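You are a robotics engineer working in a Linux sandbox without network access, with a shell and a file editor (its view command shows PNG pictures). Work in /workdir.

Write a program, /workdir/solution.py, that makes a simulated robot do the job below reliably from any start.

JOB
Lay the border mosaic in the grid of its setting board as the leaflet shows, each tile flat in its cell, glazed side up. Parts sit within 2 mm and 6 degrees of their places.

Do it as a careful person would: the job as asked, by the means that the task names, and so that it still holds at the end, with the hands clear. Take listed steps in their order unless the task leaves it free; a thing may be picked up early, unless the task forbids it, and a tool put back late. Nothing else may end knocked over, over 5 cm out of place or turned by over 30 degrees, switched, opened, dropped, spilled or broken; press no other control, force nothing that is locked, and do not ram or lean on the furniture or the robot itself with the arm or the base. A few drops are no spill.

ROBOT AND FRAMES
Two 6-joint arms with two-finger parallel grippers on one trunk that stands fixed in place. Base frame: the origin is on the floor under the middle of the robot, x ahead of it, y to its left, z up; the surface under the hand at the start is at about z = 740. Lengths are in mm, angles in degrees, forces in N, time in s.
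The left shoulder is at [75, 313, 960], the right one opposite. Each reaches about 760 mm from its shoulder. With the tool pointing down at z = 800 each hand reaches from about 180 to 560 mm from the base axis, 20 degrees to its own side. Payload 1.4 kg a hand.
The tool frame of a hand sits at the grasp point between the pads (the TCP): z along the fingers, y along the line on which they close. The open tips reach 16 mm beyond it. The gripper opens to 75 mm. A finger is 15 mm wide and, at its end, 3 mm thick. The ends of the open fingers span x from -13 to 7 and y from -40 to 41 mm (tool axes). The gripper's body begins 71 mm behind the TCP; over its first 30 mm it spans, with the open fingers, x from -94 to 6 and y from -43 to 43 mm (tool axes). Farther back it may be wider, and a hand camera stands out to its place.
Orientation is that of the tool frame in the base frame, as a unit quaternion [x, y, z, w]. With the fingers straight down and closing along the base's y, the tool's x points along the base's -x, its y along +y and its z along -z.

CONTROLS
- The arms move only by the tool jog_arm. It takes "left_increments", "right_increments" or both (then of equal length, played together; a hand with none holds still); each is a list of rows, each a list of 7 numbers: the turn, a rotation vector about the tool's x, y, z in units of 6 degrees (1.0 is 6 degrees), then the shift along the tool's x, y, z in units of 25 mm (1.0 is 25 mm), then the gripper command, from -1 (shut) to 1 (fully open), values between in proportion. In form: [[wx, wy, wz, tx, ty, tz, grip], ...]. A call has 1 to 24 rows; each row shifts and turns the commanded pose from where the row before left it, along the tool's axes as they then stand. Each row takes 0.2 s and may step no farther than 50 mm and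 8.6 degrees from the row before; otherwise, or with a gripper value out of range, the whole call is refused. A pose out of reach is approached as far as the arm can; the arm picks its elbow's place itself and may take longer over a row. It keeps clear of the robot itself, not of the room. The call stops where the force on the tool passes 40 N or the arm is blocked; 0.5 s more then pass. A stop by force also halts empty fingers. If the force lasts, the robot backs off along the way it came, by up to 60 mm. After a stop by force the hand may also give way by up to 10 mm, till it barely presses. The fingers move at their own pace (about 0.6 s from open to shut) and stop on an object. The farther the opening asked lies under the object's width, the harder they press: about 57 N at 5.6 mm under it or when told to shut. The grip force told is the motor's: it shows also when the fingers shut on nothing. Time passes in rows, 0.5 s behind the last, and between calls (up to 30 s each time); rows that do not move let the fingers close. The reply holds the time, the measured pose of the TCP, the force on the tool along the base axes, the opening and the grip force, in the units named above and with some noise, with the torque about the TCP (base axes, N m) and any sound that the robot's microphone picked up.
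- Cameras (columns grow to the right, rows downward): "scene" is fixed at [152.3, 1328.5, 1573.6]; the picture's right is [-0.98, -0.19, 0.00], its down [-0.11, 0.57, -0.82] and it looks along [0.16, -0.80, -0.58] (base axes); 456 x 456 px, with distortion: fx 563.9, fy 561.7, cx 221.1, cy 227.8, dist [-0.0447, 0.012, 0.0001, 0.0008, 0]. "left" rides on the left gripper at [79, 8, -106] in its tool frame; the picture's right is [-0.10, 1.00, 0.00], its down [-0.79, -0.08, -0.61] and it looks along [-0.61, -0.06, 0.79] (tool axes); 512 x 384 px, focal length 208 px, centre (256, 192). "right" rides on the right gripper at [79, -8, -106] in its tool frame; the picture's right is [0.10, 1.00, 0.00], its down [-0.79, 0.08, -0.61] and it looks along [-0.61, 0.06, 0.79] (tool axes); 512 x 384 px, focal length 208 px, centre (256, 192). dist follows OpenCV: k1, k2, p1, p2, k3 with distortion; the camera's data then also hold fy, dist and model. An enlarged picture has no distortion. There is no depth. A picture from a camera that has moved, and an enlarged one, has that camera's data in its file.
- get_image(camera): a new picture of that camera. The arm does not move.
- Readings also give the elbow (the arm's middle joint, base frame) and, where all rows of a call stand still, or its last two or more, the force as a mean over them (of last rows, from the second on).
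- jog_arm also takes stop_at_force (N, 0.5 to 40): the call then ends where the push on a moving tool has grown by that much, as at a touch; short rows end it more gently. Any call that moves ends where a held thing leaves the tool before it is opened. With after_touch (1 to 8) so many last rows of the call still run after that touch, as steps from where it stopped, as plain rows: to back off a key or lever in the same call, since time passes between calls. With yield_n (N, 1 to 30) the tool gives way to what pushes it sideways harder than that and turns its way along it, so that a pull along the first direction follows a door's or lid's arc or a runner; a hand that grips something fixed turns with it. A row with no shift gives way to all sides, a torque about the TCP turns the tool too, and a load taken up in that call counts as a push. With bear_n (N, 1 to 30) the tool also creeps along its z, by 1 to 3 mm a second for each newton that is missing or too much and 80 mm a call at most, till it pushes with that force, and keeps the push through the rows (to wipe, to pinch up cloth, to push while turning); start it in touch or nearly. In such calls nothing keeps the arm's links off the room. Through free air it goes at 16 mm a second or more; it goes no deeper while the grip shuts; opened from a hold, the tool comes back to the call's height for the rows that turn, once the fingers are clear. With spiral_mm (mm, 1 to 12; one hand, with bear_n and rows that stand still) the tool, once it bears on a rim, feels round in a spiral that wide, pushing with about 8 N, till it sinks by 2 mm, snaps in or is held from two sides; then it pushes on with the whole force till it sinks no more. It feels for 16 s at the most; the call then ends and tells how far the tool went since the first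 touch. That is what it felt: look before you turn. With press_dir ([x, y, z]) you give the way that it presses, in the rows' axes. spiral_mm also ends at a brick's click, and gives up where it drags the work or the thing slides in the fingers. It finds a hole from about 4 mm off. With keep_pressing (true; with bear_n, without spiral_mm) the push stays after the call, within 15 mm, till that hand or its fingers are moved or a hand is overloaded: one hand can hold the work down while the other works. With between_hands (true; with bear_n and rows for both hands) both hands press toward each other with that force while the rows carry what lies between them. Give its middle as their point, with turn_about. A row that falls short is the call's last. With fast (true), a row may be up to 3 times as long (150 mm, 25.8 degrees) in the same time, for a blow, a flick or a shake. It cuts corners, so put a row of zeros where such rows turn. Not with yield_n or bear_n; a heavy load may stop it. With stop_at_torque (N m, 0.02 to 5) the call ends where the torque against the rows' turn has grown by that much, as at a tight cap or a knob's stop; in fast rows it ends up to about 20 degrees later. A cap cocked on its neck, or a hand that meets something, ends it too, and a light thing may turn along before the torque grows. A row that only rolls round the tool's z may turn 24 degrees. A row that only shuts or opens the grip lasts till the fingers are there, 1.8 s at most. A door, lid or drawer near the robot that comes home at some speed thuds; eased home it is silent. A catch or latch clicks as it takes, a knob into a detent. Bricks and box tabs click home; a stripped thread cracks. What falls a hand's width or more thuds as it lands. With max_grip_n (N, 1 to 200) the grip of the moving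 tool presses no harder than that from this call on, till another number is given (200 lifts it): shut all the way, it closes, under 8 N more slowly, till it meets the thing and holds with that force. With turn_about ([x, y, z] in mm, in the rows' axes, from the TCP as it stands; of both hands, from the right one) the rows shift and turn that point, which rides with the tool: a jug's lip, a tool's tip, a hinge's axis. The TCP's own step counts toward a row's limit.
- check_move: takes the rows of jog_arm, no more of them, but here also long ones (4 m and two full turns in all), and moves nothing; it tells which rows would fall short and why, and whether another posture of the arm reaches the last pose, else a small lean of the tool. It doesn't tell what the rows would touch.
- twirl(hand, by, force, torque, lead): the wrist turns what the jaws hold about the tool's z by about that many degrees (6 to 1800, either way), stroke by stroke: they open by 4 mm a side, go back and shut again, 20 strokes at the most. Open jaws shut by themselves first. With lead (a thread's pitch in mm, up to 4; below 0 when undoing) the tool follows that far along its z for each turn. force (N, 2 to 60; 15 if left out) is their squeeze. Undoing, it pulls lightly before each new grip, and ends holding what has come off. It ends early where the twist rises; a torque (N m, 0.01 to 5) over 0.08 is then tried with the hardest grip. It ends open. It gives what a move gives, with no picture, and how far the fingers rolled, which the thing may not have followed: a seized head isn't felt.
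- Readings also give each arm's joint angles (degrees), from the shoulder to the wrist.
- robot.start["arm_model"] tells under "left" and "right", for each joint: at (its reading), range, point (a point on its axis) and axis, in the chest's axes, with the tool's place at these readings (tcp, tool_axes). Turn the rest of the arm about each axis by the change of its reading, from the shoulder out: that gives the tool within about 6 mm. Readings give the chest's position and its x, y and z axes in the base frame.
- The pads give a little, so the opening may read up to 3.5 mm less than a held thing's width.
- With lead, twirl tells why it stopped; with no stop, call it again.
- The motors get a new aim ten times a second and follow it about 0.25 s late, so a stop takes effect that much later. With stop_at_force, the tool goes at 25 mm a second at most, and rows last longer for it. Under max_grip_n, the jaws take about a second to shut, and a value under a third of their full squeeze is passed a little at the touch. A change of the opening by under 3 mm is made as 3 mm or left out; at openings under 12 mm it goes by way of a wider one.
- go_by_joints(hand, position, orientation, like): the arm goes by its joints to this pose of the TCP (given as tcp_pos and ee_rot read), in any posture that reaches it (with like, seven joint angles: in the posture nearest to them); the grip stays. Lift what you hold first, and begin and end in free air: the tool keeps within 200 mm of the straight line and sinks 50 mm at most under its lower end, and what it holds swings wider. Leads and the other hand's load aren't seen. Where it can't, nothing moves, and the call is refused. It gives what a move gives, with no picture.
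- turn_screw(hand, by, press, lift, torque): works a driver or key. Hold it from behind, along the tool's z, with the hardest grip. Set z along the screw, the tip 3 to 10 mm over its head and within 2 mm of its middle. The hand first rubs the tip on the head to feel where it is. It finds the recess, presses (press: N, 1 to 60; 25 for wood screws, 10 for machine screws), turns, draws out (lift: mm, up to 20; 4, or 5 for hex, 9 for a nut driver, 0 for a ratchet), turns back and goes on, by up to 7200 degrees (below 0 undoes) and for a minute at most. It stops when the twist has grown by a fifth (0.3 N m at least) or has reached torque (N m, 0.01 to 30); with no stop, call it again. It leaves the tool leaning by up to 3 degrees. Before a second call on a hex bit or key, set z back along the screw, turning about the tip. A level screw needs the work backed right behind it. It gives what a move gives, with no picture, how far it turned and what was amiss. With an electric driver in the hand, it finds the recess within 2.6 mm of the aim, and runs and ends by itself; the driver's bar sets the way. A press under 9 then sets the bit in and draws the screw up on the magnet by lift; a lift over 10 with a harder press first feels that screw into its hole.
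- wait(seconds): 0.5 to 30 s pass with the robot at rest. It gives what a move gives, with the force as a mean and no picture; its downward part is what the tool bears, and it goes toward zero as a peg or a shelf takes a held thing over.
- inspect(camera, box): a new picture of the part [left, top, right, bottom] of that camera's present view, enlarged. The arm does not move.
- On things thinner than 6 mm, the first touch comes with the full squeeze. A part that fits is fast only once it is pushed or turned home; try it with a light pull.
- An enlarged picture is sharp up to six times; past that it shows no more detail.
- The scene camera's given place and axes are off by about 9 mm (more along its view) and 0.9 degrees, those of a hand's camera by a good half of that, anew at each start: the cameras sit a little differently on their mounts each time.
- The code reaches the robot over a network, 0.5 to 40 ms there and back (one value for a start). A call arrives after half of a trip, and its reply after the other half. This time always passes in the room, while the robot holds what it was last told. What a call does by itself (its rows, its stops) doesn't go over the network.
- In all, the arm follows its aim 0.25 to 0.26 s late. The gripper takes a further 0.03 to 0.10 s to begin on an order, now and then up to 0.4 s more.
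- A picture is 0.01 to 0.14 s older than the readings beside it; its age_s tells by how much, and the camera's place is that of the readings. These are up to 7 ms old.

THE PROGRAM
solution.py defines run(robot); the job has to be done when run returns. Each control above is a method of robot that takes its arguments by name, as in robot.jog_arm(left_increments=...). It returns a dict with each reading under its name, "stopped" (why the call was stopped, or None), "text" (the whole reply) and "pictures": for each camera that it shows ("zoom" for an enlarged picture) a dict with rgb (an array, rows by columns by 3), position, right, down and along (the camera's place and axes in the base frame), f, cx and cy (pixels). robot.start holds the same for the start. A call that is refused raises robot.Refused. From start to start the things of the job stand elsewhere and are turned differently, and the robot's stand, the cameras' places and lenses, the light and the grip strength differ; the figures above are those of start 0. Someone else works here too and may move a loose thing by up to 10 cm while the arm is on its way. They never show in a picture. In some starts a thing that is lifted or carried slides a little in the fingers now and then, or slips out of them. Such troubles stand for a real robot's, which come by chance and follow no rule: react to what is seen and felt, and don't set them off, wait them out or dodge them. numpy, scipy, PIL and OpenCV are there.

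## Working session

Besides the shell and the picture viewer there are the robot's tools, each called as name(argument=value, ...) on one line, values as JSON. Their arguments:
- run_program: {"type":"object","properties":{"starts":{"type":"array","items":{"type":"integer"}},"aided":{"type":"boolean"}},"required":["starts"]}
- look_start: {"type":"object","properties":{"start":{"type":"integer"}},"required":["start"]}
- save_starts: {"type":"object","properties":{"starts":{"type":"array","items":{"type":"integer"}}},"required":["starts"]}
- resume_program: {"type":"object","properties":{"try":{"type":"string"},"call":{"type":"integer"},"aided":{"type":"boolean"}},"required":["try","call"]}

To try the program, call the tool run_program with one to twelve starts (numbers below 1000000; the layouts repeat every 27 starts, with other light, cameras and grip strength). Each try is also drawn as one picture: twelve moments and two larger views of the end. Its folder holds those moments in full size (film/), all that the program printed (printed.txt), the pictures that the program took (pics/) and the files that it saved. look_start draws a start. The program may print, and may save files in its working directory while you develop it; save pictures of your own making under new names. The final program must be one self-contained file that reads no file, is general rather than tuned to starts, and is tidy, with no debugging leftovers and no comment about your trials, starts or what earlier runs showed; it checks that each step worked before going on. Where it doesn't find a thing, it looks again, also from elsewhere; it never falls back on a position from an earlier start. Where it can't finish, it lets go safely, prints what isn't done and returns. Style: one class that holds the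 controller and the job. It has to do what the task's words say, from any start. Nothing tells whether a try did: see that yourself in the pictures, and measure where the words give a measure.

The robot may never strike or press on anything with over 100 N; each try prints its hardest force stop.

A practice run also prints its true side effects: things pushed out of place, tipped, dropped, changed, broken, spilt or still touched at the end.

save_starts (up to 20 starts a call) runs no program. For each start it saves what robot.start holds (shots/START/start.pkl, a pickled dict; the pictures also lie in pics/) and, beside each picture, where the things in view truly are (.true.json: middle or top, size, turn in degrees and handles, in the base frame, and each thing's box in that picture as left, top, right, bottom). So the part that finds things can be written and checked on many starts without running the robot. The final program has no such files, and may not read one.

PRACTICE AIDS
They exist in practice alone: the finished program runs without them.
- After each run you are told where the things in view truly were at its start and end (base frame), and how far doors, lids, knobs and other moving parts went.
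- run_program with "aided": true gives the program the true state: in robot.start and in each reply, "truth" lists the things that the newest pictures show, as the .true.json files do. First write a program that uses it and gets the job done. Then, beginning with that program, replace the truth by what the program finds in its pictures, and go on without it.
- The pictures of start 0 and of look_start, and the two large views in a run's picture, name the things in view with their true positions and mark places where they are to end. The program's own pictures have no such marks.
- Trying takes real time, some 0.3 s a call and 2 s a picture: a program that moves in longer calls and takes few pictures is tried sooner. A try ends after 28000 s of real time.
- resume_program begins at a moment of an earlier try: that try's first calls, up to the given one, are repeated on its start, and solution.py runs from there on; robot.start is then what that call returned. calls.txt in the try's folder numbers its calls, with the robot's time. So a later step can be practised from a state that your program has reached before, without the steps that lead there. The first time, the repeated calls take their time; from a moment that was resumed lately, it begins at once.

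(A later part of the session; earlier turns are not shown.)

```bash
cd /workdir && sed -n 721,1060p src/d_ctrl.py
```

```text
        """Draws a tile that can't be gripped over the table."""
        self.failed_picks.append(tile.pose[:3, 3])
        arm, tool, stroke = self.plan_drag(tile)
        log("DRAG", arm.side, 180 - slope(tool), stroke)  # debug
        touch = inv(tile.pose) @ tool
        arm.opening = 40
        self.approach(arm, tile, shift(z=30) @ touch)
        self.set_opening(arm, 0)
        self.move(arm, shift(z=6) @ tile.pose @ touch, stride=10)
        tile.pose = shift(*stroke) @ tile.pose
        if tile.range:
            tile.range = np.inf
        else:
            self.lose(tile)
        self.rub(arm, stroke, 6)

    # -------------------------------------------------------------------------------- laying

    def neighbours(self, cell):
        return [(other.kind, other.tile) for other in self.cells if other.tile is not None and other is not cell]

    def register(self, cell, tile):
        """Where the board is as the hand's camera sees it round a cell; tile is its tile's pose in the room."""
        def visible(points, directions, tiles):
            clear = sample(view.blocked, project(view, apply(seen, points))) == 0
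            for (kind, place), side in product(tiles + [(cell.kind, inv(self.board) @ tile)], (-0.8, 0.8)):
                clear &= ~hidden_by(kind, place, inv(seen)[:3, 3], points + side * np.cross(directions, [0, 0, 1]))
            return clear

        arm, laid = self.layer, self.neighbours(cell)
        round_fingers = level(true_tool(arm), self.board[2, 3]) @ shift(25)
        view = self.snap(arm, apply(round_fingers, at_height(rectangle(130, 130), 0)))
        seen = inv(view.eye) @ self.board
        rings = [apply(place, kind.rings[3]) for kind, place in laid if kind.colour != "black"]
        rims = np.array(short_pieces([edge for ring in rings for edge in zip(ring, np.roll(ring, -1, 0))])[:2])
        rims = rims[:, visible(*rims, [(kind, place) for kind, place in laid if kind is PENCIL])]
        ribs = visible(RIB_POINTS + [0, 0, 1], RIB_DIRECTIONS, laid)
        fits = []
        for x, y in product((0, -4, 4), repeat=2):
            fits.append(fit_board(view, seen @ shift(x, y), [2, 2, 1.5, 0.35, 0.35, 0.5], (4, 3, 2, 1, 1), ribs,
                                  cell.pose[:3, 3], rims))
            if fits[-1] and fits[-1].share > 0.6:
                break
        fit = max(filter(None, fits), key=lambda fit: fit.matched, default=None)
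        note("register", view=view, kind=cell.kind, tile=tile, board=self.board, ribs=fit and fit.pose, cell=cell.pose, visible=ribs, laid=[(k.name, t) for k, t in laid])  # debug
        if not fit or fit.matched < 15 or fit.share < 0.25:
            raise Trouble("the ribs of the grid weren't seen")
        log("   ribs", fit.matched, float(fit.share), len(fits), to_vector(inv(seen @ cell.pose) @ fit.pose @ cell.pose))  # debug
        return view.eye @ fit.pose

    def measure_load(self, arm, neighbours=()):
        """How the tile sits in the fingers, and whether it has slid; the pads leave it free to slide and to pitch."""
        def fit_within(prior, slide):
            spread = likely_errors(prior, np.eye(4), [slide, 0.4, slide, 1.0, 2 * slide, 0.8])
            return fit_tile([view], load.kind, prior, spread, neighbours)

        load = arm.load
        view = self.close_up(arm, load.kind, true_tool(arm) @ load.pose, 6)
        view.eye = true_mount(arm)
        fit, slid = fit_within(load.gripped, 0.8), False
        for slide in (2, 5):
            wider = fit_within(fit.pose if slid else load.gripped, slide) if fit.score < 0.55 else fit
            if wider.score > fit.score + 0.06:
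                fit, slid = wider, True
        note("load", view=view, kind=load.kind, prior=load.pose, spread=None, fit=fit.pose, score=fit.score)  # debug
        log("   load", to_vector(fit.pose @ inv(load.pose) @ shift(*load.pose[:3, 3]))[:3] - load.pose[:3, 3], to_vector(fit.pose @ inv(load.pose))[3:], fit.score, "SLID" * slid)  # debug
        return fit, slid

    def misalignment(self, way, board, height=None):
        """How far the held tile is beside its cell, and how far under the height from which it is let go."""
        arm, kind = self.layer, way.cell.kind
        tile = inv(board @ way.target) @ true_tool(arm) @ arm.load.pose
        centred = self.board @ way.target @ shift(z=tile[2, 3]) @ inv(level(tile, tile[2, 3])) @ tile
        fingers = self.clearance(apply(centred @ inv(arm.load.pose), way.grasp.loosened), 1.2, way.cell)
        lowest = apply(tile, kind.rings[0])[:, 2].min()
        rise = max(RIB_HEIGHT + 1.3 - lowest, 1.3 - fingers) if height is None else height - lowest
        return Record(tile=tile, aside=overhang(kind, tile), rise=rise)

    def line_up(self, way, board, tolerance, tries, height=None):
        """Nudges the held tile until it is level over its cell, and as low as ribs and neighbours allow."""
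        arm = self.layer
        for attempt in range(tries):
            off = self.misalignment(way, board, height)
            if off.aside < tolerance and -1.5 < off.rise < 0.6 and slope(off.tile) * way.cell.kind.radius < 60:
                break
            tool, gain = true_tool(arm), 1.0 if abs(off.rise) > 2 else 0.65
            goal = board @ way.target @ shift(z=off.tile[2, 3] + off.rise) @ inv(arm.load.pose)
            self.move(arm, tool @ from_vector(gain * to_vector(inv(tool) @ goal)), stride=5)
        log("      line up", attempt, to_vector(off.tile), float(off.aside), float(off.rise))  # debug

    def lower(self, way, recheck):
        """Brings the held tile into line just over its cell; on a recheck it must not have slid on the way."""
        arm, load, cell = self.layer, self.layer.load, way.cell
        board = self.register(cell, true_tool(arm) @ load.pose)
        self.line_up(way, board, 0.9, 3, 16)
        for attempt in range(10):
            self.line_up(way, board, 0.4, 6)
            board = self.register(cell, true_tool(arm) @ load.pose)
            if recheck and (self.ready(way, board, attempt) or attempt % 3 == 2):
                laid = [(kind, inv(true_tool(arm)) @ board @ place) for kind, place in self.neighbours(cell)]
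                fit, slid = self.measure_load(arm, laid)
                if slid or fit.score < 0.35:
                    return False
                load.pose = fit.pose
            if self.ready(way, board, attempt):
                log("   RELEASE", attempt, to_vector(self.misalignment(way, board).tile))  # debug
                return True
        return False

    def lay(self, tile, way):
        """Takes a tile to its cell and lets it go just over the ribs."""
        arm, cell = self.layer, way.cell
        self.pick(arm, tile, way.grasp)
        for recheck in (True, False):
            self.travel(arm, self.board @ way.target @ shift(z=20) @ inv(arm.load.pose))
            fit, slid = self.measure_load(arm)
            if fit.score < 0.35 or slope(way.grasp.pose @ fit.pose) > 12:
                raise Trouble(f"the {cell.kind.name} sits askew in the fingers")
            arm.load.pose, arm.load.gripped = fit.pose, fit.pose if slid else arm.load.gripped
            if self.lower(way, recheck):
                cell.tile = way.target
                return self.let_go(arm, way.grasp.width + 6)
        raise Trouble(f"the {cell.kind.name} couldn't be lined up with its cell")

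    def ready(self, way, board, attempt):
        off = self.misalignment(way, board)
        return off.aside < 0.6 + 0.05 * attempt and -2 < off.rise < 1

    def view_cell(self, cell):
        """Enlarged pictures of a cell from two sides, with the camera's poses put right by the ribs."""
        arm, views = self.layer, []
        point = apply(self.board @ cell.pose, [0, 0, 28])
        for turns in ((0, 45, -45, 90, -90, 180), (90, -90, 70, -70, 110, -110, 50, -50, 30, -30)):
            goal = self.posture_at(cell, point, turns)
            if goal is not None:
                arm.opening = FULL_OPENING
                self.travel(arm, goal)
                cell.board = self.register(cell, self.board @ cell.tile)
                view = self.close_up(arm, cell.kind, cell.board @ cell.tile, 9)
                view.eye = self.board @ inv(cell.board) @ view.eye
                view.masks = self.surfaces(view)
                views.append(view)
        if not views:
            raise Trouble(f"the cell of a {cell.kind.name} can't be seen")
        return views

    def fit_at_cell(self, views, cell, shape, prior, spread):
        """Fits a tile near a cell, in the board's frame; its merit is less where it can't be or has another colour."""
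        fit = fit_tile(views, shape, self.board @ prior, np.diag(spread), self.known_tiles(cell),
                       self.board[2, 3] + RIB_HEIGHT)
        foot = apply(fit.pose, at_height(round_about(inset(shape.outline, 3), 4), 0))
        buried = (self.floor(foot, 0, cell) - foot[:, 2]).max() - RIB_HEIGHT
        colour = max(colour_share(view, view.masks, shape, fit.pose) for view in views)
        merit = (fit.score + max(stripe_merit(view, view.masks, shape, fit.pose) for view in views)
                 - max(buried - 2.5, 0) / 10 - max(0.25 - colour, 0))
        return Record(kind=shape, pose=inv(self.board) @ fit.pose, merit=merit)

    def examine(self, cell):
        """Measures how the tile at a cell lies, and whether it is down in its cell."""
        def best_of(guesses):
            return max((self.fit_at_cell(views, cell, *guess) for guess in guesses), key=lambda fit: fit.merit)

        kind, views = cell.kind, self.view_cell(cell)
        target = nearest_turn(kind, cell.pose, cell.tile)
        tight, loose, wide = [0.4, 0.4, 0.6, 0.6, 0.6, 0.8], [1.2, 1.2, 1.5, 3, 3, 2], [2.5, 2.5, 2, 4, 4, 4]
        fit = best_of([(kind, target, tight), (kind, target @ shift(z=1.5), loose), (kind, cell.tile, wide)]
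                      + [(kind, target @ perch, loose) for perch in perches(kind)]
                      + [(kind.shapes[1], target @ turn("z", angle), loose) for angle in (0, 180) if kind is PENCIL])
        if fit.merit < 0.42:
            fit = best_of([(fit.kind, fit.pose, wide)] + [(kind, cell.tile @ shift(x, y, z), wide) for x, y, z
                                                          in product((-10, -5, 0, 5, 10), (-10, -5, 0, 5, 10), (3, 9))])
        note("examine", views=views, kind=kind, prior=cell.tile, fit=fit.pose, shape=fit.kind, cell=cell.pose, laid=[(k.name, t) for k, t in self.neighbours(cell)], board=self.board, colour=self.layer.table_colour)  # debug
        log("LAID", fit.kind.name, to_vector(inv(target) @ fit.pose), apply(fit.pose, fit.kind.foot)[:, 2], float(fit.merit))  # debug
        if fit.merit < 0.36:
            cell.tile = None
            self.lost.append((kind, apply(self.board, cell.pose[:3, 3])))
            raise Trouble(f"the {kind.name} isn't at its cell")
        if fit.kind is not kind:
            cell.tile = None
            self.tiles.append(Record(kind=fit.kind, pose=cell.board @ fit.pose, range=0))
            raise Trouble(f"the {kind.name} has fallen on its side")
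        off = inv(target) @ fit.pose
        cell.seated = apply(off, kind.foot)[:, 2].max() < (1.6 if cell.rubs else 0.6) and overhang(kind, off) < 2.2
        cell.tile = target @ shift(*0.8 * np.clip(off[:2, 3], -0.5, 0.5), -SETTLING) if cell.seated else fit.pose

    def seat(self, cell):
        """Rubs a tile that has come to rest on a rib towards its cell."""
        arm, foot = self.layer, cell.kind.foot
        errors = (apply(nearest_turn(cell.kind, cell.pose, cell.tile), foot) - apply(cell.tile, foot)) * [1, 1, 0]
        weights = norm(errors, axis=1) ** 4
        spot, stroke = 0.6 * weights @ foot / weights.sum(), weights @ errors / weights.sum()
        point = apply(cell.board @ cell.tile, spot + [0, 0, cell.kind.height])
        goal = self.posture_at(cell, point + [0, 0, 20], (0, 45, -45, 90, -90, 180))
        if goal is None:
            raise Trouble(f"the {cell.kind.name} can't be reached at its cell")
        arm.opening = 0
        self.travel(arm, shift(z=-16) @ goal)
        log("   SEAT", spot, stroke)  # debug
        self.rub(arm, cell.board[:3, :3] @ (stroke + unit(stroke)), 1.0)

    # -------------------------------------------------------------------------------- the whole

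    def loose(self, kind):
        return [tile for tile in self.tiles if tile.kind.upright is kind]

    def failures(self, tile):
        return sum(norm(tile.pose[:3, 3] - place) < 20 for place in self.failed_picks)

    def choose_tile(self, kind, ways):
        """The loose tile of this kind that is easiest to lay, as a fresh look shows it; strays come first."""
        def effort(tile):
            way = self.best_way(tile.pose, tile, ways)
            distance = norm(tile.pose[:3, 3] - self.nearest_hand(tile.pose[:3, 3]).base)
            return (way.grasp.cost if way else 30) + distance / 200 + 10 * self.failures(tile) - 60 * (not tile.range)

        if not self.loose(kind):
            self.survey(lambda: self.loose(kind))
        if not self.loose(kind):
            self.lost += [(kind, apply(self.board, [x, 0, 0])) for x in (-80, 80)]
            raise Trouble(f"no {kind.name} was found")
        tile = min(self.loose(kind), key=effort)
        way, point = self.best_way(tile.pose, tile, ways), tile.pose[:3, 3]
        arm = self.layer if way else self.nearest_hand(point)
        yaw = heading(-(tile.pose @ way.grasp.pose)[:, 0] if way else point - arm.base)
        if not tile.range or not self.look_from(arm, point, yaw, 120):
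            return tile
        self.observe(self.snap(arm))
        near = [other for other in self.loose(kind) if norm(other.pose[:3, 3] - point) < 130]
        if not near:
            self.lose(tile)
            raise Trouble(f"the {kind.name} isn't where it was")
        return min(near, key=lambda other: norm(other.pose[:3, 3] - point))

    def fetch(self, kind):
        """Lays a tile of this kind, or else brings one nearer to where it can be laid from."""
        ways = self.ways_to_lay(kind)
        if not ways:
            raise Trouble(f"no free cell for a {kind.name} can be reached")
        tile = self.choose_tile(kind, ways)
        if self.failures(tile) % 3 == 2:
            return self.drag(tile)
        way = self.best_way(tile.pose, tile, ways)
        log("TILE", tile.kind.name, to_vector(tile.pose)[[0, 1, 2, 5]], way and (way.grasp.height, way.grasp.lean, round(way.grasp.width)))  # debug
        if way:
            return self.lay(tile, way)
        plan = self.plan_ferry(tile, ways) if tile.kind is kind else self.plan_roll(tile)
        if not plan:
            return self.drag(tile)
        arm, grasp, place = plan
        log("FERRY", arm.side, grasp.lean, grasp.height, grasp.width, to_vector(place))  # debug
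        self.pick(arm, tile, grasp)
        self.put_down(arm, place)

    def finish_cell(self, cell):
        """Sees whether a tile is down in its cell; if not, it is rubbed in or, failing that, laid anew."""
        self.turn_to(self.layer)
        self.examine(cell)
        if cell.seated:
            return
        cell.rubs += 1
        if cell.rubs % 4:
            return self.seat(cell)
        self.tiles.append(Record(kind=cell.kind, pose=cell.board @ cell.tile, range=0))
        cell.tile = None

    def advance(self, kind):
        """Does the next thing that brings the cells of this kind nearer to being done."""
        self.checked = {}
        self.put_back()
        unseated = [cell for cell in self.cells if cell.tile is not None and not cell.seated]
        if self.lost:
            self.search(*self.lost.pop())
        elif unseated:
            self.finish_cell(unseated[0])
        else:
            self.fetch(kind)

    def put_back(self):
        for arm in self.arms:
            if arm.load:
                self.put_down(arm, arm.load.origin)

    def prepare(self):
        self.find_board()
        away = heading(self.board[:, 1] * np.sign(self.board[:2, 1] @ (self.board[:2, 3] - self.layer.base[:2])))
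        self.map = shift(*self.board[:2, 3], self.table_z) @ turn("z", away) @ shift(*[-MAP_SIZE * MAP_STEP / 2] * 2)
        self.learn_arm(self.layer, 8)
        if not self.hands:
            raise Trouble(f"the {self.layer.side} hand's camera couldn't be calibrated")
        self.learn_arm(next(arm for arm in self.arms if arm is not self.layer), 4)
        log("calibrated", self.arms[0].errors, self.arms[1].errors, to_vector(self.board))  # debug
        for _ in range(2):
            self.survey(lambda: all(len(self.loose(kind)) >= len(places) for kind, places in STEPS))
        log("survey", [len(self.loose(kind)) for kind in KINDS])  # debug
        note("map", bare=self.bare.copy(), relief=self.relief.copy(), map=self.map, board=self.board, tiles=[(t.kind.name, t.pose) for t in self.tiles], errors=[a.errors for a in self.arms])  # debug

    def lay_all(self):
        """Works through the leaflet's steps in their order."""
        for kind in KINDS:
            cells = [cell for cell in self.cells if cell.kind is kind]
            rounds = 20 + 8 * len(cells)
            while not all(cell.seated for cell in cells):
                if not rounds:
                    raise Trouble(f"not every {kind.name} could be laid")
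                rounds -= 1
                with suppress(Trouble, self.robot.Refused):
                    self.advance(kind)

    def look_over(self):
        """Looks at both halves of the mosaic; a cell that doesn't show its tile's colour is in doubt again."""
        for x in (-70, 70):
            point = apply(self.board, [x, 0, 10])
            if self.look_from(self.layer, point, heading(point - self.layer.base), 80):
                view = self.snap(self.layer)
                masks = self.surfaces(view)
                for cell in self.cells:
                    if cell.pose[0, 3] * x > 0 and colour_share(view, masks, cell.kind, self.board @ cell.tile) < 0.25:
                        log("DOUBT", cell.kind.name, colour_share(view, masks, cell.kind, self.board @ cell.tile))  # debug
                        cell.seated = False

    def run(self):
        try:
            self.prepare()
            self.lay_all()
            self.look_over()
            self.lay_all()
            print("The mosaic is laid: every tile was seen to be down in its cell.")
        except (Trouble, self.robot.Refused) as trouble:
            missing = [cell.kind.name for cell in self.cells if not cell.seated]
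            print(f"Not done, as {trouble}. Still to be laid: {', '.join(missing)}.")
        for arm in self.arms * 2:
            with suppress(Trouble, self.robot.Refused):
                self.put_back()
                self.park(arm)
```

```bash
cd /workdir && cat dev/t39.py; cat dev/ed.py; cat /tmp/q.py; grep -v "line up\|ribs \|rub to\|load\|check_move\|touch\|hypo\|match\|locate\|-- adv\|gripped" runs/024_start12/log.txt | cut -c1-150 | head -150
```

```text
exec(open('/workdir/dev/lib.py').read())
def pairs(R):
    regs=[]
    for x in R.get('register','examine'):
        if x['tag']=='register':
            if x['ribs'] is not None: regs.append(x)
        else:
            vs=[]
            for g in regs[-len(x['views']):]:
                v=R.view(g);v.eye=inv(g['ribs']);vs.append(v)
            yield x,vs
tight,loose=np.diag([0.4,0.4,0.6,0.6,0.6,0.8]),np.diag([1.2,1.2,1.5,3,3,2])
def stats(vs,kind,target,others):
    a=fit_tile(vs,kind,target,tight,others,RIB_HEIGHT)
    P=[fit_tile(vs,kind,target@p,loose,others,RIB_HEIGHT) for p in perches(kind)]
    up=[f.score for f in P if apply(f.pose,kind.foot)[:,2].max()>1.6]
    return a.score,max(up+[0])
if __name__=='__main__':
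  for name in sys.argv[1:]:
    R=Run(name)
    for x,vs in pairs(R):
        if x['n']>2450: break
        laid=[(K[k],t) for k,t in x['laid']];kind=K[x['kind']];t0=time.process_time()
        target=nearest_turn(kind,x['cell'],x['fit'])@shift(z=-.8);high=apply(x['fit'],kind.foot)[:,2].max()>1.6
        s=stats(vs,kind,target,laid);print(name,x['n'],'SELF','UP' if high else 'down',kind.name.replace(' ','_'),'%.2f %.2f %.2f'%(*s,s[1]-s[0]))
        for k,t in laid:
            if outside(kind.outline,x['cell'],apply(t,k.rim)).min()<6:
                s=stats(vs,k,t,[o for o in laid if o[1] is not t]+[(kind,x['fit'])]);print(name,x['n'],'NB','down',k.name.replace(' ','_'),'%.2f %.2f %.2f'%(*s,s[1]-s[0]),t[:2,3].round(),flush=True)
        print('cpu',round(time.process_time()-t0,1))
import re
class F:
    def __init__(s,p): s.p=p;s.s=open(p).read()
    def __enter__(s): return s
    def __exit__(s,t,*a):
        if t is None: open(s.p,'w').write(s.s)
    def swap(s,name,new):
        m=re.search(r'^    def %s\(.*?(?=^    def |^    @property|^    # ---|\Z)'%name,s.s,re.S|re.M);assert m,name
        s.s=s.s[:m.start()]+(new.strip('\n')+'\n\n' if new.strip() else '')+s.s[m.end():]
    def func(s,name,new):
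        m=re.search(r'^def %s\(.*?(?=^def |^[A-Z#]|\Z)'%name,s.s,re.S|re.M);assert m,name
        s.s=s.s[:m.start()]+(new.strip('\n')+'\n\n\n' if new.strip() else '')+s.s[m.end():]
    def rep(s,a,b):
        assert s.s.count(a)==1,(a,s.s.count(a));s.s=s.s.replace(a,b)
exec(open('/workdir/dev/lib.py').read())
R=Run(sys.argv[1]);a,b=int(sys.argv[2]),int(sys.argv[3]);side=sys.argv[4];arm=R.arms[side];arm.errors=R.get('map')[0]['errors'][side=='right']
for x in R.get('call'):
    r=x['reply']
    if a<=x['n']<=b and side+'_tcp_pos' in r:
        T=true_tool(arm,read_pose(r,side));rows=x['args'].get(side+'_increments')
        print(x['n'],x['name'],len(rows) if rows else '',np.sum(rows,0)[3:6]*25 if rows else '',tip_of(T),round(180-slope(T),1),r[side+'_contact_force'],r[side+'_width'],[k for k in x['args'] if 'incr' not in k])
  53   63.3 calibrated [ 0.04  0.73  0.14 -3.27  1.02 -0.93 -3.15  1.1  -6.9  -0.37  0.1   0.26 -0.14 -0.91] [-0.19  0.55  0.35 -3.56  1.05 -0.78  0.5
  83  103.5 survey [2, 4, 4, 2, 4, 4]
  86  109.6 TILE lozenge [ 703.5  -117.    738.16  164.92] None
  86  109.6 DRAG right 35.00 [-106.07 -106.07    0.  ]
 104  129.2 TROUBLE Trouble the lozenge isn't where it was
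 105  130.6   ! jog_arm None s far as the arm can: row 1 (row 1: the arm is stretched; short by 10.0 mm and 0.0 degrees) | right joints allow a turn a
 108  136.6 SEARCH lozenge [ 715.5  -115.5   738.16] lozenge [ 703.5  -114.    738.16  169.77] 0.86
 112  140.2 FOUND lozenge [ 688.45 -128.47  738.05] 80.73 5.25 0.89
 115  143.4 SEARCH lozenge [790.5  -40.5  738.16] lozenge [ 706.5  -114.    738.16  169.77] 0.88
 119  147.5 FOUND lozenge [ 687.22 -128.97  738.66] 172.08 3.79 0.99
 122  153.1 SEARCH lozenge [ 640.5  -190.5   738.16] lozenge [ 700.5  -114.    738.16  164.92] 0.84
 127  159.4 FOUND lozenge [ 703.51 -121.24  739.04] 97.15 3.34 0.88
 130  164.8 SEARCH lozenge [ 790.5  -190.5   738.16] lozenge [ 702.   -114.    738.16  169.77] 0.82
 135  171.3 FOUND lozenge [ 703.44 -121.64  741.09] 167.11 4.53 0.90
 139  181.3 SEARCH lozenge [640.5  -40.5  738.16] lozenge [ 703.16 -113.11  738.16  174.62] 0.77
 139  181.3 TROUBLE Trouble a lozenge has gone missing
 142  187.2 TILE lozenge [743.47 467.87 738.16 101.86] None
 142  187.2 DRAG left 45.00 [-144.89   38.82    0.  ]
 162  222.5 TROUBLE Trouble the lozenge isn't where it was
 166  226.0 SEARCH lozenge [601.58 508.19 738.16] lozenge on its side [ 732.08  469.19  738.16 -138.5 ] 0.54
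 169  230.7 FOUND lozenge [749.58 468.57 738.67] 102.18 1.16 0.87
 172  236.1 SEARCH lozenge [676.58 583.19 738.16] lozenge on its side [ 748.58  478.19  738.16 -138.5 ] 0.39
 176  241.6 FOUND lozenge [751.64 472.37 740.26] 102.31 1.18 0.86
 179  246.8 SEARCH lozenge [526.58 433.19 738.16] lozenge on its side [514.58 433.19 738.16 139.9 ] 0.59
 182  250.0 FOUND lozenge upside down [499.61 444.8  737.48] 85.03 3.88 0.37
 185  254.5 SEARCH lozenge [676.58 433.19 738.16] lozenge upside down [757.6  376.24 747.75  19.4 ] 0.46
 189  260.0 FOUND lozenge upside down [737.92 374.74 753.65] 9.62 3.90 0.34
 192  265.1 SEARCH lozenge [526.58 583.19 738.16] lozenge on its side [501.08 454.19 738.16 -33.58] 0.38
 196  270.0 FOUND lozenge upside down [496.64 446.25 737.12] 87.71 1.39 0.37
 196  270.0 TROUBLE Trouble a lozenge has gone missing
 227  307.5 TROUBLE Trouble the lozenge isn't where it was
 230  309.5 SEARCH lozenge [ 698.89 -116.43  738.16] lozenge [ 704.89 -111.93  738.16  169.77] 0.87
 233  313.9 FOUND lozenge [ 693.96 -128.73  736.59] 62.91 4.23 1.03
 236  317.0 SEARCH lozenge [773.89 -41.43 738.16] lozenge [ 707.89 -114.93  738.16  169.77] 0.80
 239  319.9 FOUND lozenge [ 691.71 -124.85  736.76] 169.25 3.17 1.06
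 239  319.9    truth ('lozenge tile', [686.0, -117.0, 745.0], -9.0, 0, [740.0, 751.0])
 239  319.9 TILE lozenge [ 689.33 -127.7   738.16  169.25] None
 239  319.9 DRAG right 35.00 [-144.89  -38.82    0.  ]
 255  353.1 SEARCH lozenge [ 544.44 -166.52  738.16] lozenge on its side [ 455.94 -118.52  738.16   46.63] 0.74
 259  357.3 FOUND lozenge on its side [ 450.64 -117.11  743.96] -131.34 0.73 1.11
 259  357.3    truth ('narrow bar tile', [445.0, -90.0, 745.0], -40.0, 0, [740.0, 751.0])
 259  357.3 TILE lozenge on its side [ 452.56 -115.83  738.16 -131.34] None
 259  357.3 FERRY right 0 30.52 11.00 [ 423.67 -143.14  741.98   24.24  -17.4   -69.84]
 275  379.9 SEARCH lozenge [ 453.61 -116.21  738.16] lozenge upside down [ 356.44 -182.69  738.16  130.96] 0.53
 278  384.1 FOUND lozenge upside down [ 353.25 -181.27  735.  ] 62.94 1.45 0.51
 282  390.3 SEARCH lozenge [528.61 -41.21 738.16] lozenge [ 448.73 -109.68  749.16  135.82] 0.42
 286  395.6 FOUND lozenge [ 446.95 -111.41  750.17] 136.32 3.93 0.67
 290  404.6 SEARCH lozenge [ 378.61 -191.21  738.16] lozenge on its side [ 408.61 -164.21  738.16   52.46] 0.66
 293  407.6 FOUND lozenge [ 402.01 -177.47  735.89] 144.64 1.13 0.60
 296  411.1 SEARCH lozenge [ 528.61 -191.21  738.16] lozenge on its side [ 451.46 -109.68  749.16 -173.47] 0.35
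 300  419.6 SEARCH lozenge [378.61 -41.21 738.16] lozenge on its side [ 278.42 -169.31  738.16  -86.04] 0.38
 300  419.6 TROUBLE Trouble a lozenge has gone missing
 344  468.3 TILE lozenge [ 712.94 -110.02  738.16  169.77] None
 344  468.3 DRAG right 35.00 [-144.89  -38.82    0.  ]
 363  502.4 TILE lozenge [ 586.2  -143.35  738.16  164.92] None
 363  502.4 FERRY right 20 3.50 36.02 [350.47  -4.78 739.4    0.     0.   134.92]
 385  534.2 TILE lozenge [350.6   -3.63 738.16 130.96] (3.5, 0, 36)
 423  565.3    RELEASE 2 [ 0.32  0.06  5.37 -0.15  0.14  0.45]
 433  574.2 LAID lozenge [-0.15 -0.05 -0.66  0.04  0.17 -0.15] [-0.72 -0.64 -0.59 -0.68] 0.58
 446  591.1 TILE lozenge [748.64 468.29 738.16 106.71] None
 446  591.1 DRAG left 45.00 [-144.89  -38.82    0.  ]
 463  625.0 TROUBLE Trouble the lozenge isn't where it was
 467  628.4 SEARCH lozenge [606.76 430.97 738.16] lozenge [723.38 476.85 749.16 106.71] 0.51
 470  632.9 FOUND lozenge upside down [735.34 477.91 741.9 ] -178.33 1.49 0.70
 473  637.5 SEARCH lozenge [681.76 505.97 738.16] lozenge upside down [756.9  382.19 745.84  19.4 ] 0.47
 477  643.0 FOUND lozenge [718.35 368.71 754.07] 139.50 6.98 0.46
 480  648.3 SEARCH lozenge [531.76 355.97 738.16] lozenge on its side [473.26 424.97 738.16 151.55] 0.47
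 483  651.7 FOUND lozenge upside down [475.38 431.23 742.86] 99.86 16.71 0.37
 486  656.0 SEARCH lozenge [681.76 355.97 738.16] lozenge on its side [710.59 469.42 745.09 157.38] 0.44
 490  662.0 FOUND lozenge upside down [741.06 483.44 738.86] -177.87 0.21 0.81
 493  667.1 SEARCH lozenge [531.76 505.97 738.16] lozenge on its side [459.76 460.97 738.16 -80.21] 0.39
 496  670.6 FOUND lozenge on its side [458.93 455.82 738.99] 115.72 6.01 0.39
 496  670.6 TROUBLE Trouble a lozenge has gone missing
 500  676.7 DRAG left 45.00 [-106.25  -28.47    0.  ]
 516  709.6 TILE lozenge [676.58 463.61 738.16 121.26] None
 516  709.6 FERRY left 40 3.50 36.02 [460.77 417.87 739.4    0.     0.    91.26]
 534  735.6 TILE lozenge [461.72 410.89 738.16  82.46] (3.5, 20, 36)
 538  738.4 TROUBLE Trouble the lozenge doesn't lie as it should
 541  741.2 SEARCH lozenge [457.22 409.39 738.16] lozenge [460.87 411.03 743.66  82.46] 0.81
 544  743.9 FOUND lozenge [461.82 414.41 743.18] 85.63 23.90 1.44
 544  743.9    truth ('lozenge tile', [448.0, 408.0, 752.0], 85.0, 23, [733.0, 771.0])
 544  743.9 TILE lozenge [460.9  414.17 745.47  81.87] (3.5, 0, 36)
 593  783.8    RELEASE 4 [-0.02  0.61  6.57  0.15  0.15  0.03]
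 605  795.3 LAID lozenge [ 0.02  0.51 -0.46  0.    0.51 -0.37] [-0.65 -0.46 -0.26 -0.46] 0.55
 608  801.0 TILE white corner [364.44 400.05 738.16  30.1 ] (3.5, 0, 30)
 684  856.6    RELEASE 6 [-0.03  0.72  5.91 -0.02 -0.1  -0.07]
 694  865.4 LAID white corner [ 0.2  -0.37 -0.72 -0.13  0.08 -0.05] [-0.76 -0.66 -0.71 -0.78] 0.62
 697  870.3 TILE white corner [ 374.08  565.14  738.16 -155.29] (3.5, 0, 30)
 741  903.2    RELEASE 3 [-1.02 -0.6   5.94  0.09 -0.22 -0.18]
 751  912.7 LAID white corner [-0.49 -0.02 -0.49  0.03  0.09 -0.34] [-0.48 -0.46 -0.51 -0.49] 0.60
 755  920.3 TROUBLE Trouble the white corner isn't where it was
 758  922.6 SEARCH white corner [ 347.93 -179.2   738.16] white corner [ 346.43 -183.7   738.16 -137.23] 0.85
 761  925.1 FOUND white corner [ 346.72 -182.78  737.3 ] -135.78 1.34 1.48
 761  925.1    truth ('corner tile', [338.0, -183.0, 745.0], 44.0, 0, [740.0, 751.0])
 761  925.1 TILE white corner [ 346.37 -182.97  738.16 -135.78] None
 765  925.1 FERRY right 0 3.50 30.50 [ 311.17  -35.7   739.4    -0.     -0.   -165.78]
 781  939.7   ! jog_arm stopped in row 1 (right hand): the force on the tool passed its limit at 42 N (the readings are from after the stop); the comm
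 782  941.7 TROUBLE Trouble the right hand was stopped: stopped in row 1 (right hand): the force on the tool passed its limit at 42 N (the readings ar
 782  941.7 TILE white corner [ 346.91 -182.18  736.93 -135.76] None
 786  941.7 FERRY right 0 3.50 30.50 [ 311.17  -35.7   739.4    -0.     -0.   -165.76]
 806  958.5 SEARCH white corner [ 345.86 -181.36  738.16] white corner [ 341.36 -185.86  738.16 -143.25] 0.94
 809  961.0 FOUND white corner [ 341.12 -185.15  736.7 ] -139.54 1.54 1.44
 809  961.0    truth ('corner tile', [333.0, -186.0, 745.0], 41.0, 0, [740.0, 751.0])
 809  961.0 DRAG right 0.00 [20.   34.64  0.  ]
 820  981.8 SEARCH white corner [ 360.55 -150.83  738.16] white corner [ 360.55 -149.33  738.16 -143.25] 0.96
 823  984.3 FOUND white corner [ 361.16 -149.04  736.93] -142.64 1.02 1.47
 823  984.3    truth ('corner tile', [353.0, -151.0, 745.0], 37.0, 0, [740.0, 751.0])
 823  984.3 TILE white corner [ 360.68 -149.35  738.16 -142.64] None
 827  984.3 FERRY right 0 3.50 30.50 [ 311.17  -35.7   739.4    -0.     -0.   -142.64]
 845 1000.8 SEARCH white corner [ 360.74 -148.83  738.16] white corner [ 362.24 -150.33  738.16 -143.25] 0.95
 848 1003.2 FOUND white corner [ 361.12 -149.3   736.61] -142.72 1.50 1.45
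 848 1003.2    truth ('corner tile', [353.0, -151.0, 745.0], 37.0, 0, [740.0, 751.0])
 848 1003.2 TILE white corner [ 360.52 -149.69  738.16 -142.72] None
 852 1003.2 FERRY right 0 3.50 30.50 [ 311.17  -35.7   739.4    -0.     -0.   -142.72]
 864 1014.8   ! jog_arm stopped in row 1 (right hand): the force on the tool passed its limit at 42 N (the readings are from after the stop); the comm
 865 1016.8 TROUBLE Trouble the right hand was stopped: stopped in row 1 (right hand): the force on the tool passed its limit at 42 N (the readings ar
 865 1016.8 DRAG right 0.00 [-38.64  10.35   0.  ]
 876 1037.2 SEARCH white corner [ 322.37 -138.41  738.16] white corner [ 320.87 -136.91  738.16 -137.23] 0.98
 879 1039.7 FOUND white corner [ 322.02 -135.75  736.41] -139.60 0.83 1.45
 879 1039.7    truth ('corner tile', [314.0, -138.0, 745.0], 40.0, 0, [740.0, 751.0])
 879 1039.7 TILE white corner [ 321.38 -136.23  738.16 -139.6 ] (3.5, 0, 30)
 926 1083.5    RELEASE 3 [-0.1   0.35  6.19 -0.    0.14 -0.07]
 937 1093.9 LAID white corner [ 0.07  0.15 -0.53  0.08  0.42 -0.78] [-0.51 -0.39 -0.64 -0.6 ] 0.59
 941 1101.7 TILE white corner [ 472.08 -327.94  738.16 -119.17] None
 943 1101.7 FERRY right 0 3.50 30.50 [ 311.17  -35.7   739.4    -0.     -0.   -119.17]
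 964 1131.0 TILE white corner [ 310.85  -35.81  738.16 -119.17] (3.5, 0, 30)
1002 1158.6    RELEASE 3 [ 0.2  -0.66  6.33 -0.32  0.02 -0.11]
1013 1168.9 LAID white corner [ 0.3  -0.3  -0.81 -0.11  0.01 -0.12] [-0.84 -0.78 -0.78 -0.84] 0.61
1017 1175.8 TILE yellow corner [357.74 -67.99 738.16  72.25] (3.5, 10, 30)
1045 1201.0    RELEASE 1 [ 0.11  0.15  5.53 -0.41  0.27  0.07]
1056 1211.5 LAID yellow corner [ 2.93 -0.34  1.81 -0.14 -7.17  0.2 ] [ 1.92  3.39  3.3  -0.89] 0.60
1057 1213.6    SEAT [-0.52 -1.48  0.  ] [-2.94  0.34  0.  ]
1071 1231.4 LAID yellow corner [-0.93  0.45 -0.81 -0.17  0.48  0.14] [-0.76 -0.86 -0.95 -0.67] 0.59
1074 1235.8 TILE yellow corner [ 482.4   358.33  738.16 -131.21] (3.5, 10, 30)
1113 1267.0    RELEASE 2 [-0.13  0.12  5.09  0.04  0.44 -0.04]
1123 1276.3 LAID yellow corner [ 2.72 -0.81  1.93  0.21 -8.11  0.04] [ 1.93  3.59  3.69 -1.05] 0.53
1124 1278.6    SEAT [-1.02 -0.88  0.  ] [ 2.74 -0.81  0.  ]
1139 1297.7 LAID yellow corner [-0.65  0.28 -1.   -0.05  0.41 -0.  ] [-0.99 -1.07 -1.1  -0.86] 0.63
1142 1302.7 TILE yellow corner [582.54 468.76 738.16  54.19] (6.5, 20, 30)
1182 1336.3    RELEASE 2 [-0.38 -0.42  5.26 -0.71  2.19  0.34]
1192 1345.2 LAID yellow corner [-0.35  0.27 -0.96  0.18  0.26 -0.24] [-1.02 -1.07 -0.98 -0.83] 0.57
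1196 1353.8 TILE yellow corner [714.37 386.41 738.16   6.02] None
1196 1353.8 DRAG left 35.00 [-129.9   75.     0. ]
1211 1384.2 TILE yellow corner [571.97 467.87 738.16  12.04] None
1211 1384.2 FERRY left 20 3.50 30.50 [451.23 397.64 739.4    0.     0.    12.04]
1233 1408.9 TILE yellow corner [451.05 396.17 738.16  12.04] (6.5, 0, 30)
1259 1430.1    RELEASE 1 [-0.49 -0.24  6.49 -0.2   0.28 -0.19]
1269 1439.6 LAID yellow corner [-2.58 -0.58  1.62 -5.11  7.47 -0.22] [ 3.14  1.62 -1.1   3.25] 0.57
1270 1441.9    SEAT [ 2.01 -1.54  0.  ] [-2.6 -0.6  0. ]
1284 1459.7 LAID yellow corner [-0.34  0.26 -0.87  0.07  0.27  0.14] [-0.89 -0.95 -0.91 -0.75] 0.59
```

```bash
cd /workdir && awk '$1>=750 && $1<=866' runs/024_start12/log.txt | grep -v hypo | cut -c1-190; python3 /tmp/q.py 024_start12 765 806 right | cut -c1-170
```

```text
 750  912.7    ribs 316 0.91 1 [ 0.64  0.38  0.04  0.05 -0.03  0.1 ]
 751  912.7 LAID white corner [-0.49 -0.02 -0.49  0.03  0.09 -0.34] [-0.48 -0.46 -0.51 -0.49] 0.60
 751  912.7 -- advance white corner
 755  920.3 TROUBLE Trouble the white corner isn't where it was
 755  920.3 -- advance white corner
 758  922.6 SEARCH white corner [ 347.93 -179.2   738.16] white corner [ 346.43 -183.7   738.16 -137.23] 0.85
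 761  925.1 FOUND white corner [ 346.72 -182.78  737.3 ] -135.78 1.34 1.48
 761  925.1    truth ('corner tile', [338.0, -183.0, 745.0], 44.0, 0, [740.0, 751.0])
 761  925.1 -- advance white corner
 761  925.1 TILE white corner [ 346.37 -182.97  738.16 -135.78] None
 765  925.1 FERRY right 0 3.50 30.50 [ 311.17  -35.7   739.4    -0.     -0.   -165.78]
 769  930.5    locate [-0.94 -0.19 -1.24  0.11  0.49  0.02] 0.48
 781  939.7   ! jog_arm stopped in row 1 (right hand): the force on the tool passed its limit at 42 N (the readings are from after the stop); the commanded pose is now the measured one .0001
 782  941.7 TROUBLE Trouble the right hand was stopped: stopped in row 1 (right hand): the force on the tool passed its limit at 42 N (the readings are from after the stop); the commanded po
 782  941.7 -- advance white corner
 782  941.7 TILE white corner [ 346.91 -182.18  736.93 -135.76] None
 786  941.7 FERRY right 0 3.50 30.50 [ 311.17  -35.7   739.4    -0.     -0.   -165.76]
 789  944.9    locate [ 0.17 -1.32  0.11  0.05 -0.15 -3.6 ] 0.30
 801  954.0    gripped 37.70 of 30.50 [ 4.02 -0.13 -1.11  0.5   1.35  0.03]
 803  956.0 TROUBLE Trouble the white corner wasn't gripped by its sides
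 803  956.0 -- advance white corner
 806  958.5 SEARCH white corner [ 345.86 -181.36  738.16] white corner [ 341.36 -185.86  738.16 -143.25] 0.94
 809  961.0 FOUND white corner [ 341.12 -185.15  736.7 ] -139.54 1.54 1.44
 809  961.0    truth ('corner tile', [333.0, -186.0, 745.0], 41.0, 0, [740.0, 751.0])
 809  961.0 -- advance white corner
 809  961.0 DRAG right 0.00 [20.   34.64  0.  ]
 813  970.3    touch [ 339.66 -186.78  748.47] [-0.3, -0.7, 6.1]
 814  972.5    touch [ 339.56 -186.67  748.47] [-1.0, -0.2, 6.2]
 815  975.0    rub to [ 354.22 -154.12  748.55] [-2.3, -2.5, 6.3]
 816  976.3    rub to [ 359.6  -150.75  748.4 ] [-2.6, -2.2, 4.3]
 817  977.5 -- advance white corner
 820  981.8 SEARCH white corner [ 360.55 -150.83  738.16] white corner [ 360.55 -149.33  738.16 -143.25] 0.96
 823  984.3 FOUND white corner [ 361.16 -149.04  736.93] -142.64 1.02 1.47
 823  984.3    truth ('corner tile', [353.0, -151.0, 745.0], 37.0, 0, [740.0, 751.0])
 823  984.3 -- advance white corner
 823  984.3 TILE white corner [ 360.68 -149.35  738.16 -142.64] None
 827  984.3 FERRY right 0 3.50 30.50 [ 311.17  -35.7   739.4    -0.     -0.   -142.64]
 831  989.3    locate [-0.36 -0.37 -1.47 -0.02  0.17  0.12] 0.50
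 840  996.5    gripped 46.50 of 30.50 [ 4.24 -0.84 -1.3   0.78  1.27  0.07]
 842  998.4 TROUBLE Trouble the white corner wasn't gripped by its sides
 842  998.4 -- advance white corner
 845 1000.8 SEARCH white corner [ 360.74 -148.83  738.16] white corner [ 362.24 -150.33  738.16 -143.25] 0.95
 848 1003.2 FOUND white corner [ 361.12 -149.3   736.61] -142.72 1.50 1.45
 848 1003.2    truth ('corner tile', [353.0, -151.0, 745.0], 37.0, 0, [740.0, 751.0])
 848 1003.2 -- advance white corner
 848 1003.2 TILE white corner [ 360.52 -149.69  738.16 -142.72] None
 852 1003.2 FERRY right 0 3.50 30.50 [ 311.17  -35.7   739.4    -0.     -0.   -142.72]
 856 1008.2    locate [-0.95 -0.44 -1.71 -0.03  0.32  0.13] 0.50
 864 1014.8   ! jog_arm stopped in row 1 (right hand): the force on the tool passed its limit at 42 N (the readings are from after the stop); the commanded pose is now the measured one .0001
 865 1016.8 TROUBLE Trouble the right hand was stopped: stopped in row 1 (right hand): the force on the tool passed its limit at 42 N (the readings are from after the stop); the commanded po
 865 1016.8 -- advance white corner
 865 1016.8 DRAG right 0.00 [-38.64  10.35   0.  ]
766 jog_arm 5 [16.63 -3.31 28.12] [ 342.5  -192.74  763.14] 0.3 [1.4, 1.0, -0.7] 37.8 []
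767 wait   [ 342.16 -192.95  762.81] 0.2 [0.6, 0.8, 0.2] 37.8 ['seconds']
768 wait   [ 342.16 -192.95  762.81] 0.2 [1.3, 0.5, 0.2] 37.8 ['seconds']
770 jog_arm 1 [-2.84  1.27  8.01] [ 342.53 -190.04  753.42] 0.2 [-2.1, -1.7, 0.9] 37.8 []
771 jog_arm 1 [-0.7   0.06  1.04] [ 343.93 -189.14  752.02] 0.2 [-3.0, -1.7, 2.2] 37.8 []
772 jog_arm 1 [0.57 0.35 0.07] [ 343.81 -188.18  752.42] 0.2 [-0.2, 0.4, 0.0] 37.8 []
773 jog_arm 1 [ 1.08 -0.18  0.47] [ 342.79 -189.32  751.5 ] 0.3 [-0.6, -0.7, 0.8] 37.8 []
774 jog_arm 2 [-0.73 -0.28 11.14] [ 342.42 -190.64  746.6 ] 0.4 [-2.9, 1.4, 20.6] 37.7 []
775 jog_arm 1 [-1.19  0.29  4.64] [ 339.8  -192.13  745.06] 1.2 [0.1, 4.1, 26.4] 37.7 []
776 jog_arm 1 [-3.16 -0.33  3.42] [ 338.73 -192.82  743.13] 1.6 [0.1, 3.9, 30.8] 37.7 []
777 jog_arm 1 [-3.87 -0.49  1.97] [ 338.24 -193.    741.94] 1.5 [-2.9, 4.3, 34.3] 37.5 []
778 jog_arm 1 [-4.16 -0.63  1.05] [ 338.29 -192.85  741.93] 1.5 [-3.1, 2.0, 35.4] 37.5 []
779 jog_arm 1 [-4.06 -0.64  1.05] [ 338.82 -192.63  742.06] 1.0 [-3.3, 1.7, 35.3] 37.7 []
780 jog_arm 1 [-3.78 -0.48  1.11] [ 339.13 -192.74  741.86] 1.0 [-3.2, 1.9, 36.7] 37.7 []
781 jog_arm 1 [-3.67 -0.27  0.98] [ 337.4  -196.1   747.38] 2.3 [-1.3, 0.4, 13.6] 37.8 []
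782 wait   [ 337.4  -196.1   747.38] 2.3 [-0.8, 0.9, 13.4] 37.8 ['seconds']
787 jog_arm 3 [-5.62  0.4  -9.68] [ 343.09 -188.17  754.22] 0.8 [0.3, 0.4, 1.9] 37.8 []
788 wait   [ 342.99 -188.07  754.32] 0.8 [0.5, 0.8, -0.3] 37.8 ['seconds']
790 jog_arm 1 [0.7  0.7  1.63] [ 343.31 -187.62  752.38] 0.7 [-2.2, -0.4, -0.7] 37.8 []
791 jog_arm 1 [1.21 0.57 0.23] [ 342.72 -186.71  751.56] 0.2 [-1.3, -1.6, 1.6] 37.8 []
792 jog_arm 1 [ 1.48 -0.24 -0.29] [ 340.69 -188.94  750.49] 0.2 [0.9, 0.8, -0.4] 37.8 []
793 jog_arm 1 [-0.64 -0.07 -1.16] [ 341.99 -188.09  751.07] 0.2 [0.8, 0.0, -1.3] 37.8 []
794 jog_arm 2 [-0.16  0.08 10.54] [ 342.55 -188.73  746.71] 0.5 [-1.4, 2.0, 17.4] 37.7 []
795 jog_arm 1 [0.13 0.69 4.7 ] [ 340.29 -190.27  745.46] 0.9 [-0.9, 3.5, 26.5] 37.7 []
796 jog_arm 1 [-1.73  0.43  3.73] [ 338.39 -191.24  743.28] 1.3 [1.0, 5.0, 30.1] 37.7 []
797 jog_arm 1 [-3.08  0.04  2.04] [ 337.65 -191.59  742.25] 1.4 [0.7, 3.4, 32.6] 37.7 []
798 jog_arm 1 [-3.57 -0.14  1.23] [ 337.82 -191.76  742.25] 0.9 [0.4, 4.3, 35.1] 37.7 []
799 jog_arm 1 [-3.65  0.06  1.18] [ 337.81 -191.55  742.05] 0.9 [-1.5, 1.3, 36.0] 37.7 []
800 jog_arm 1 [-3.53 -0.05  1.04] [ 338.05 -191.4   741.98] 1.2 [-2.2, 2.3, 37.8] 37.7 []
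801 jog_arm 1 [-3.27 -0.01  1.04] [ 338.35 -191.39  741.65] 1.4 [-1.6, 2.0, 39.5] 37.7 []
802 jog_arm 1 [0. 0. 0.] [ 338.39 -191.5   741.67] 1.4 [-2.1, 1.7, 39.6] 37.7 []
803 jog_arm 3 [  1.7   -0.14 -19.97] [ 347.93 -183.57  748.81] 2.8 [0.8, 0.9, 1.7] 37.8 []
804 jog_arm 5 [  -8.34    2.41 -130.47] [ 357.75 -174.29  876.19] 2.8 [1.4, 0.6, -0.6] 74.8 []
805 wait   [ 357.75 -174.29  876.19] 2.8 [0.6, 0.5, -1.6] 74.8 ['seconds']
```

```bash
cd /workdir && cat dev/t35.py | head -40; python3 dev/t35.py 024_start12 769 789 823 831 848 856
```

```text
exec(open('/workdir/dev/lib.py').read())
R=Run(sys.argv[1]);ns=[int(a) for a in sys.argv[2:]];ims=[]
for x in R.get('load','locate','match','observe','search','identify'):
    if x['n'] in ns:
        v=R.view(x);im=bright(v.rgb)
        if x['tag']=='load': draw_tile(im,v,K[x['kind']],inv(true_mount(v.arm))@x['fit'])
        elif x['tag']=='observe':
            for k,p,s,c in x['found']: draw_tile(im,v,K[k],inv(v.eye)@p)
        else: draw_tile(im,v,K[x.get('shape',x['kind'])],inv(v.eye)@x.get('fit',x.get('pose')))
        ims.append(label(im,f"{x['tag']} {x['n']}"))
grid(ims,2 if len(ims)<7 else 3)
```

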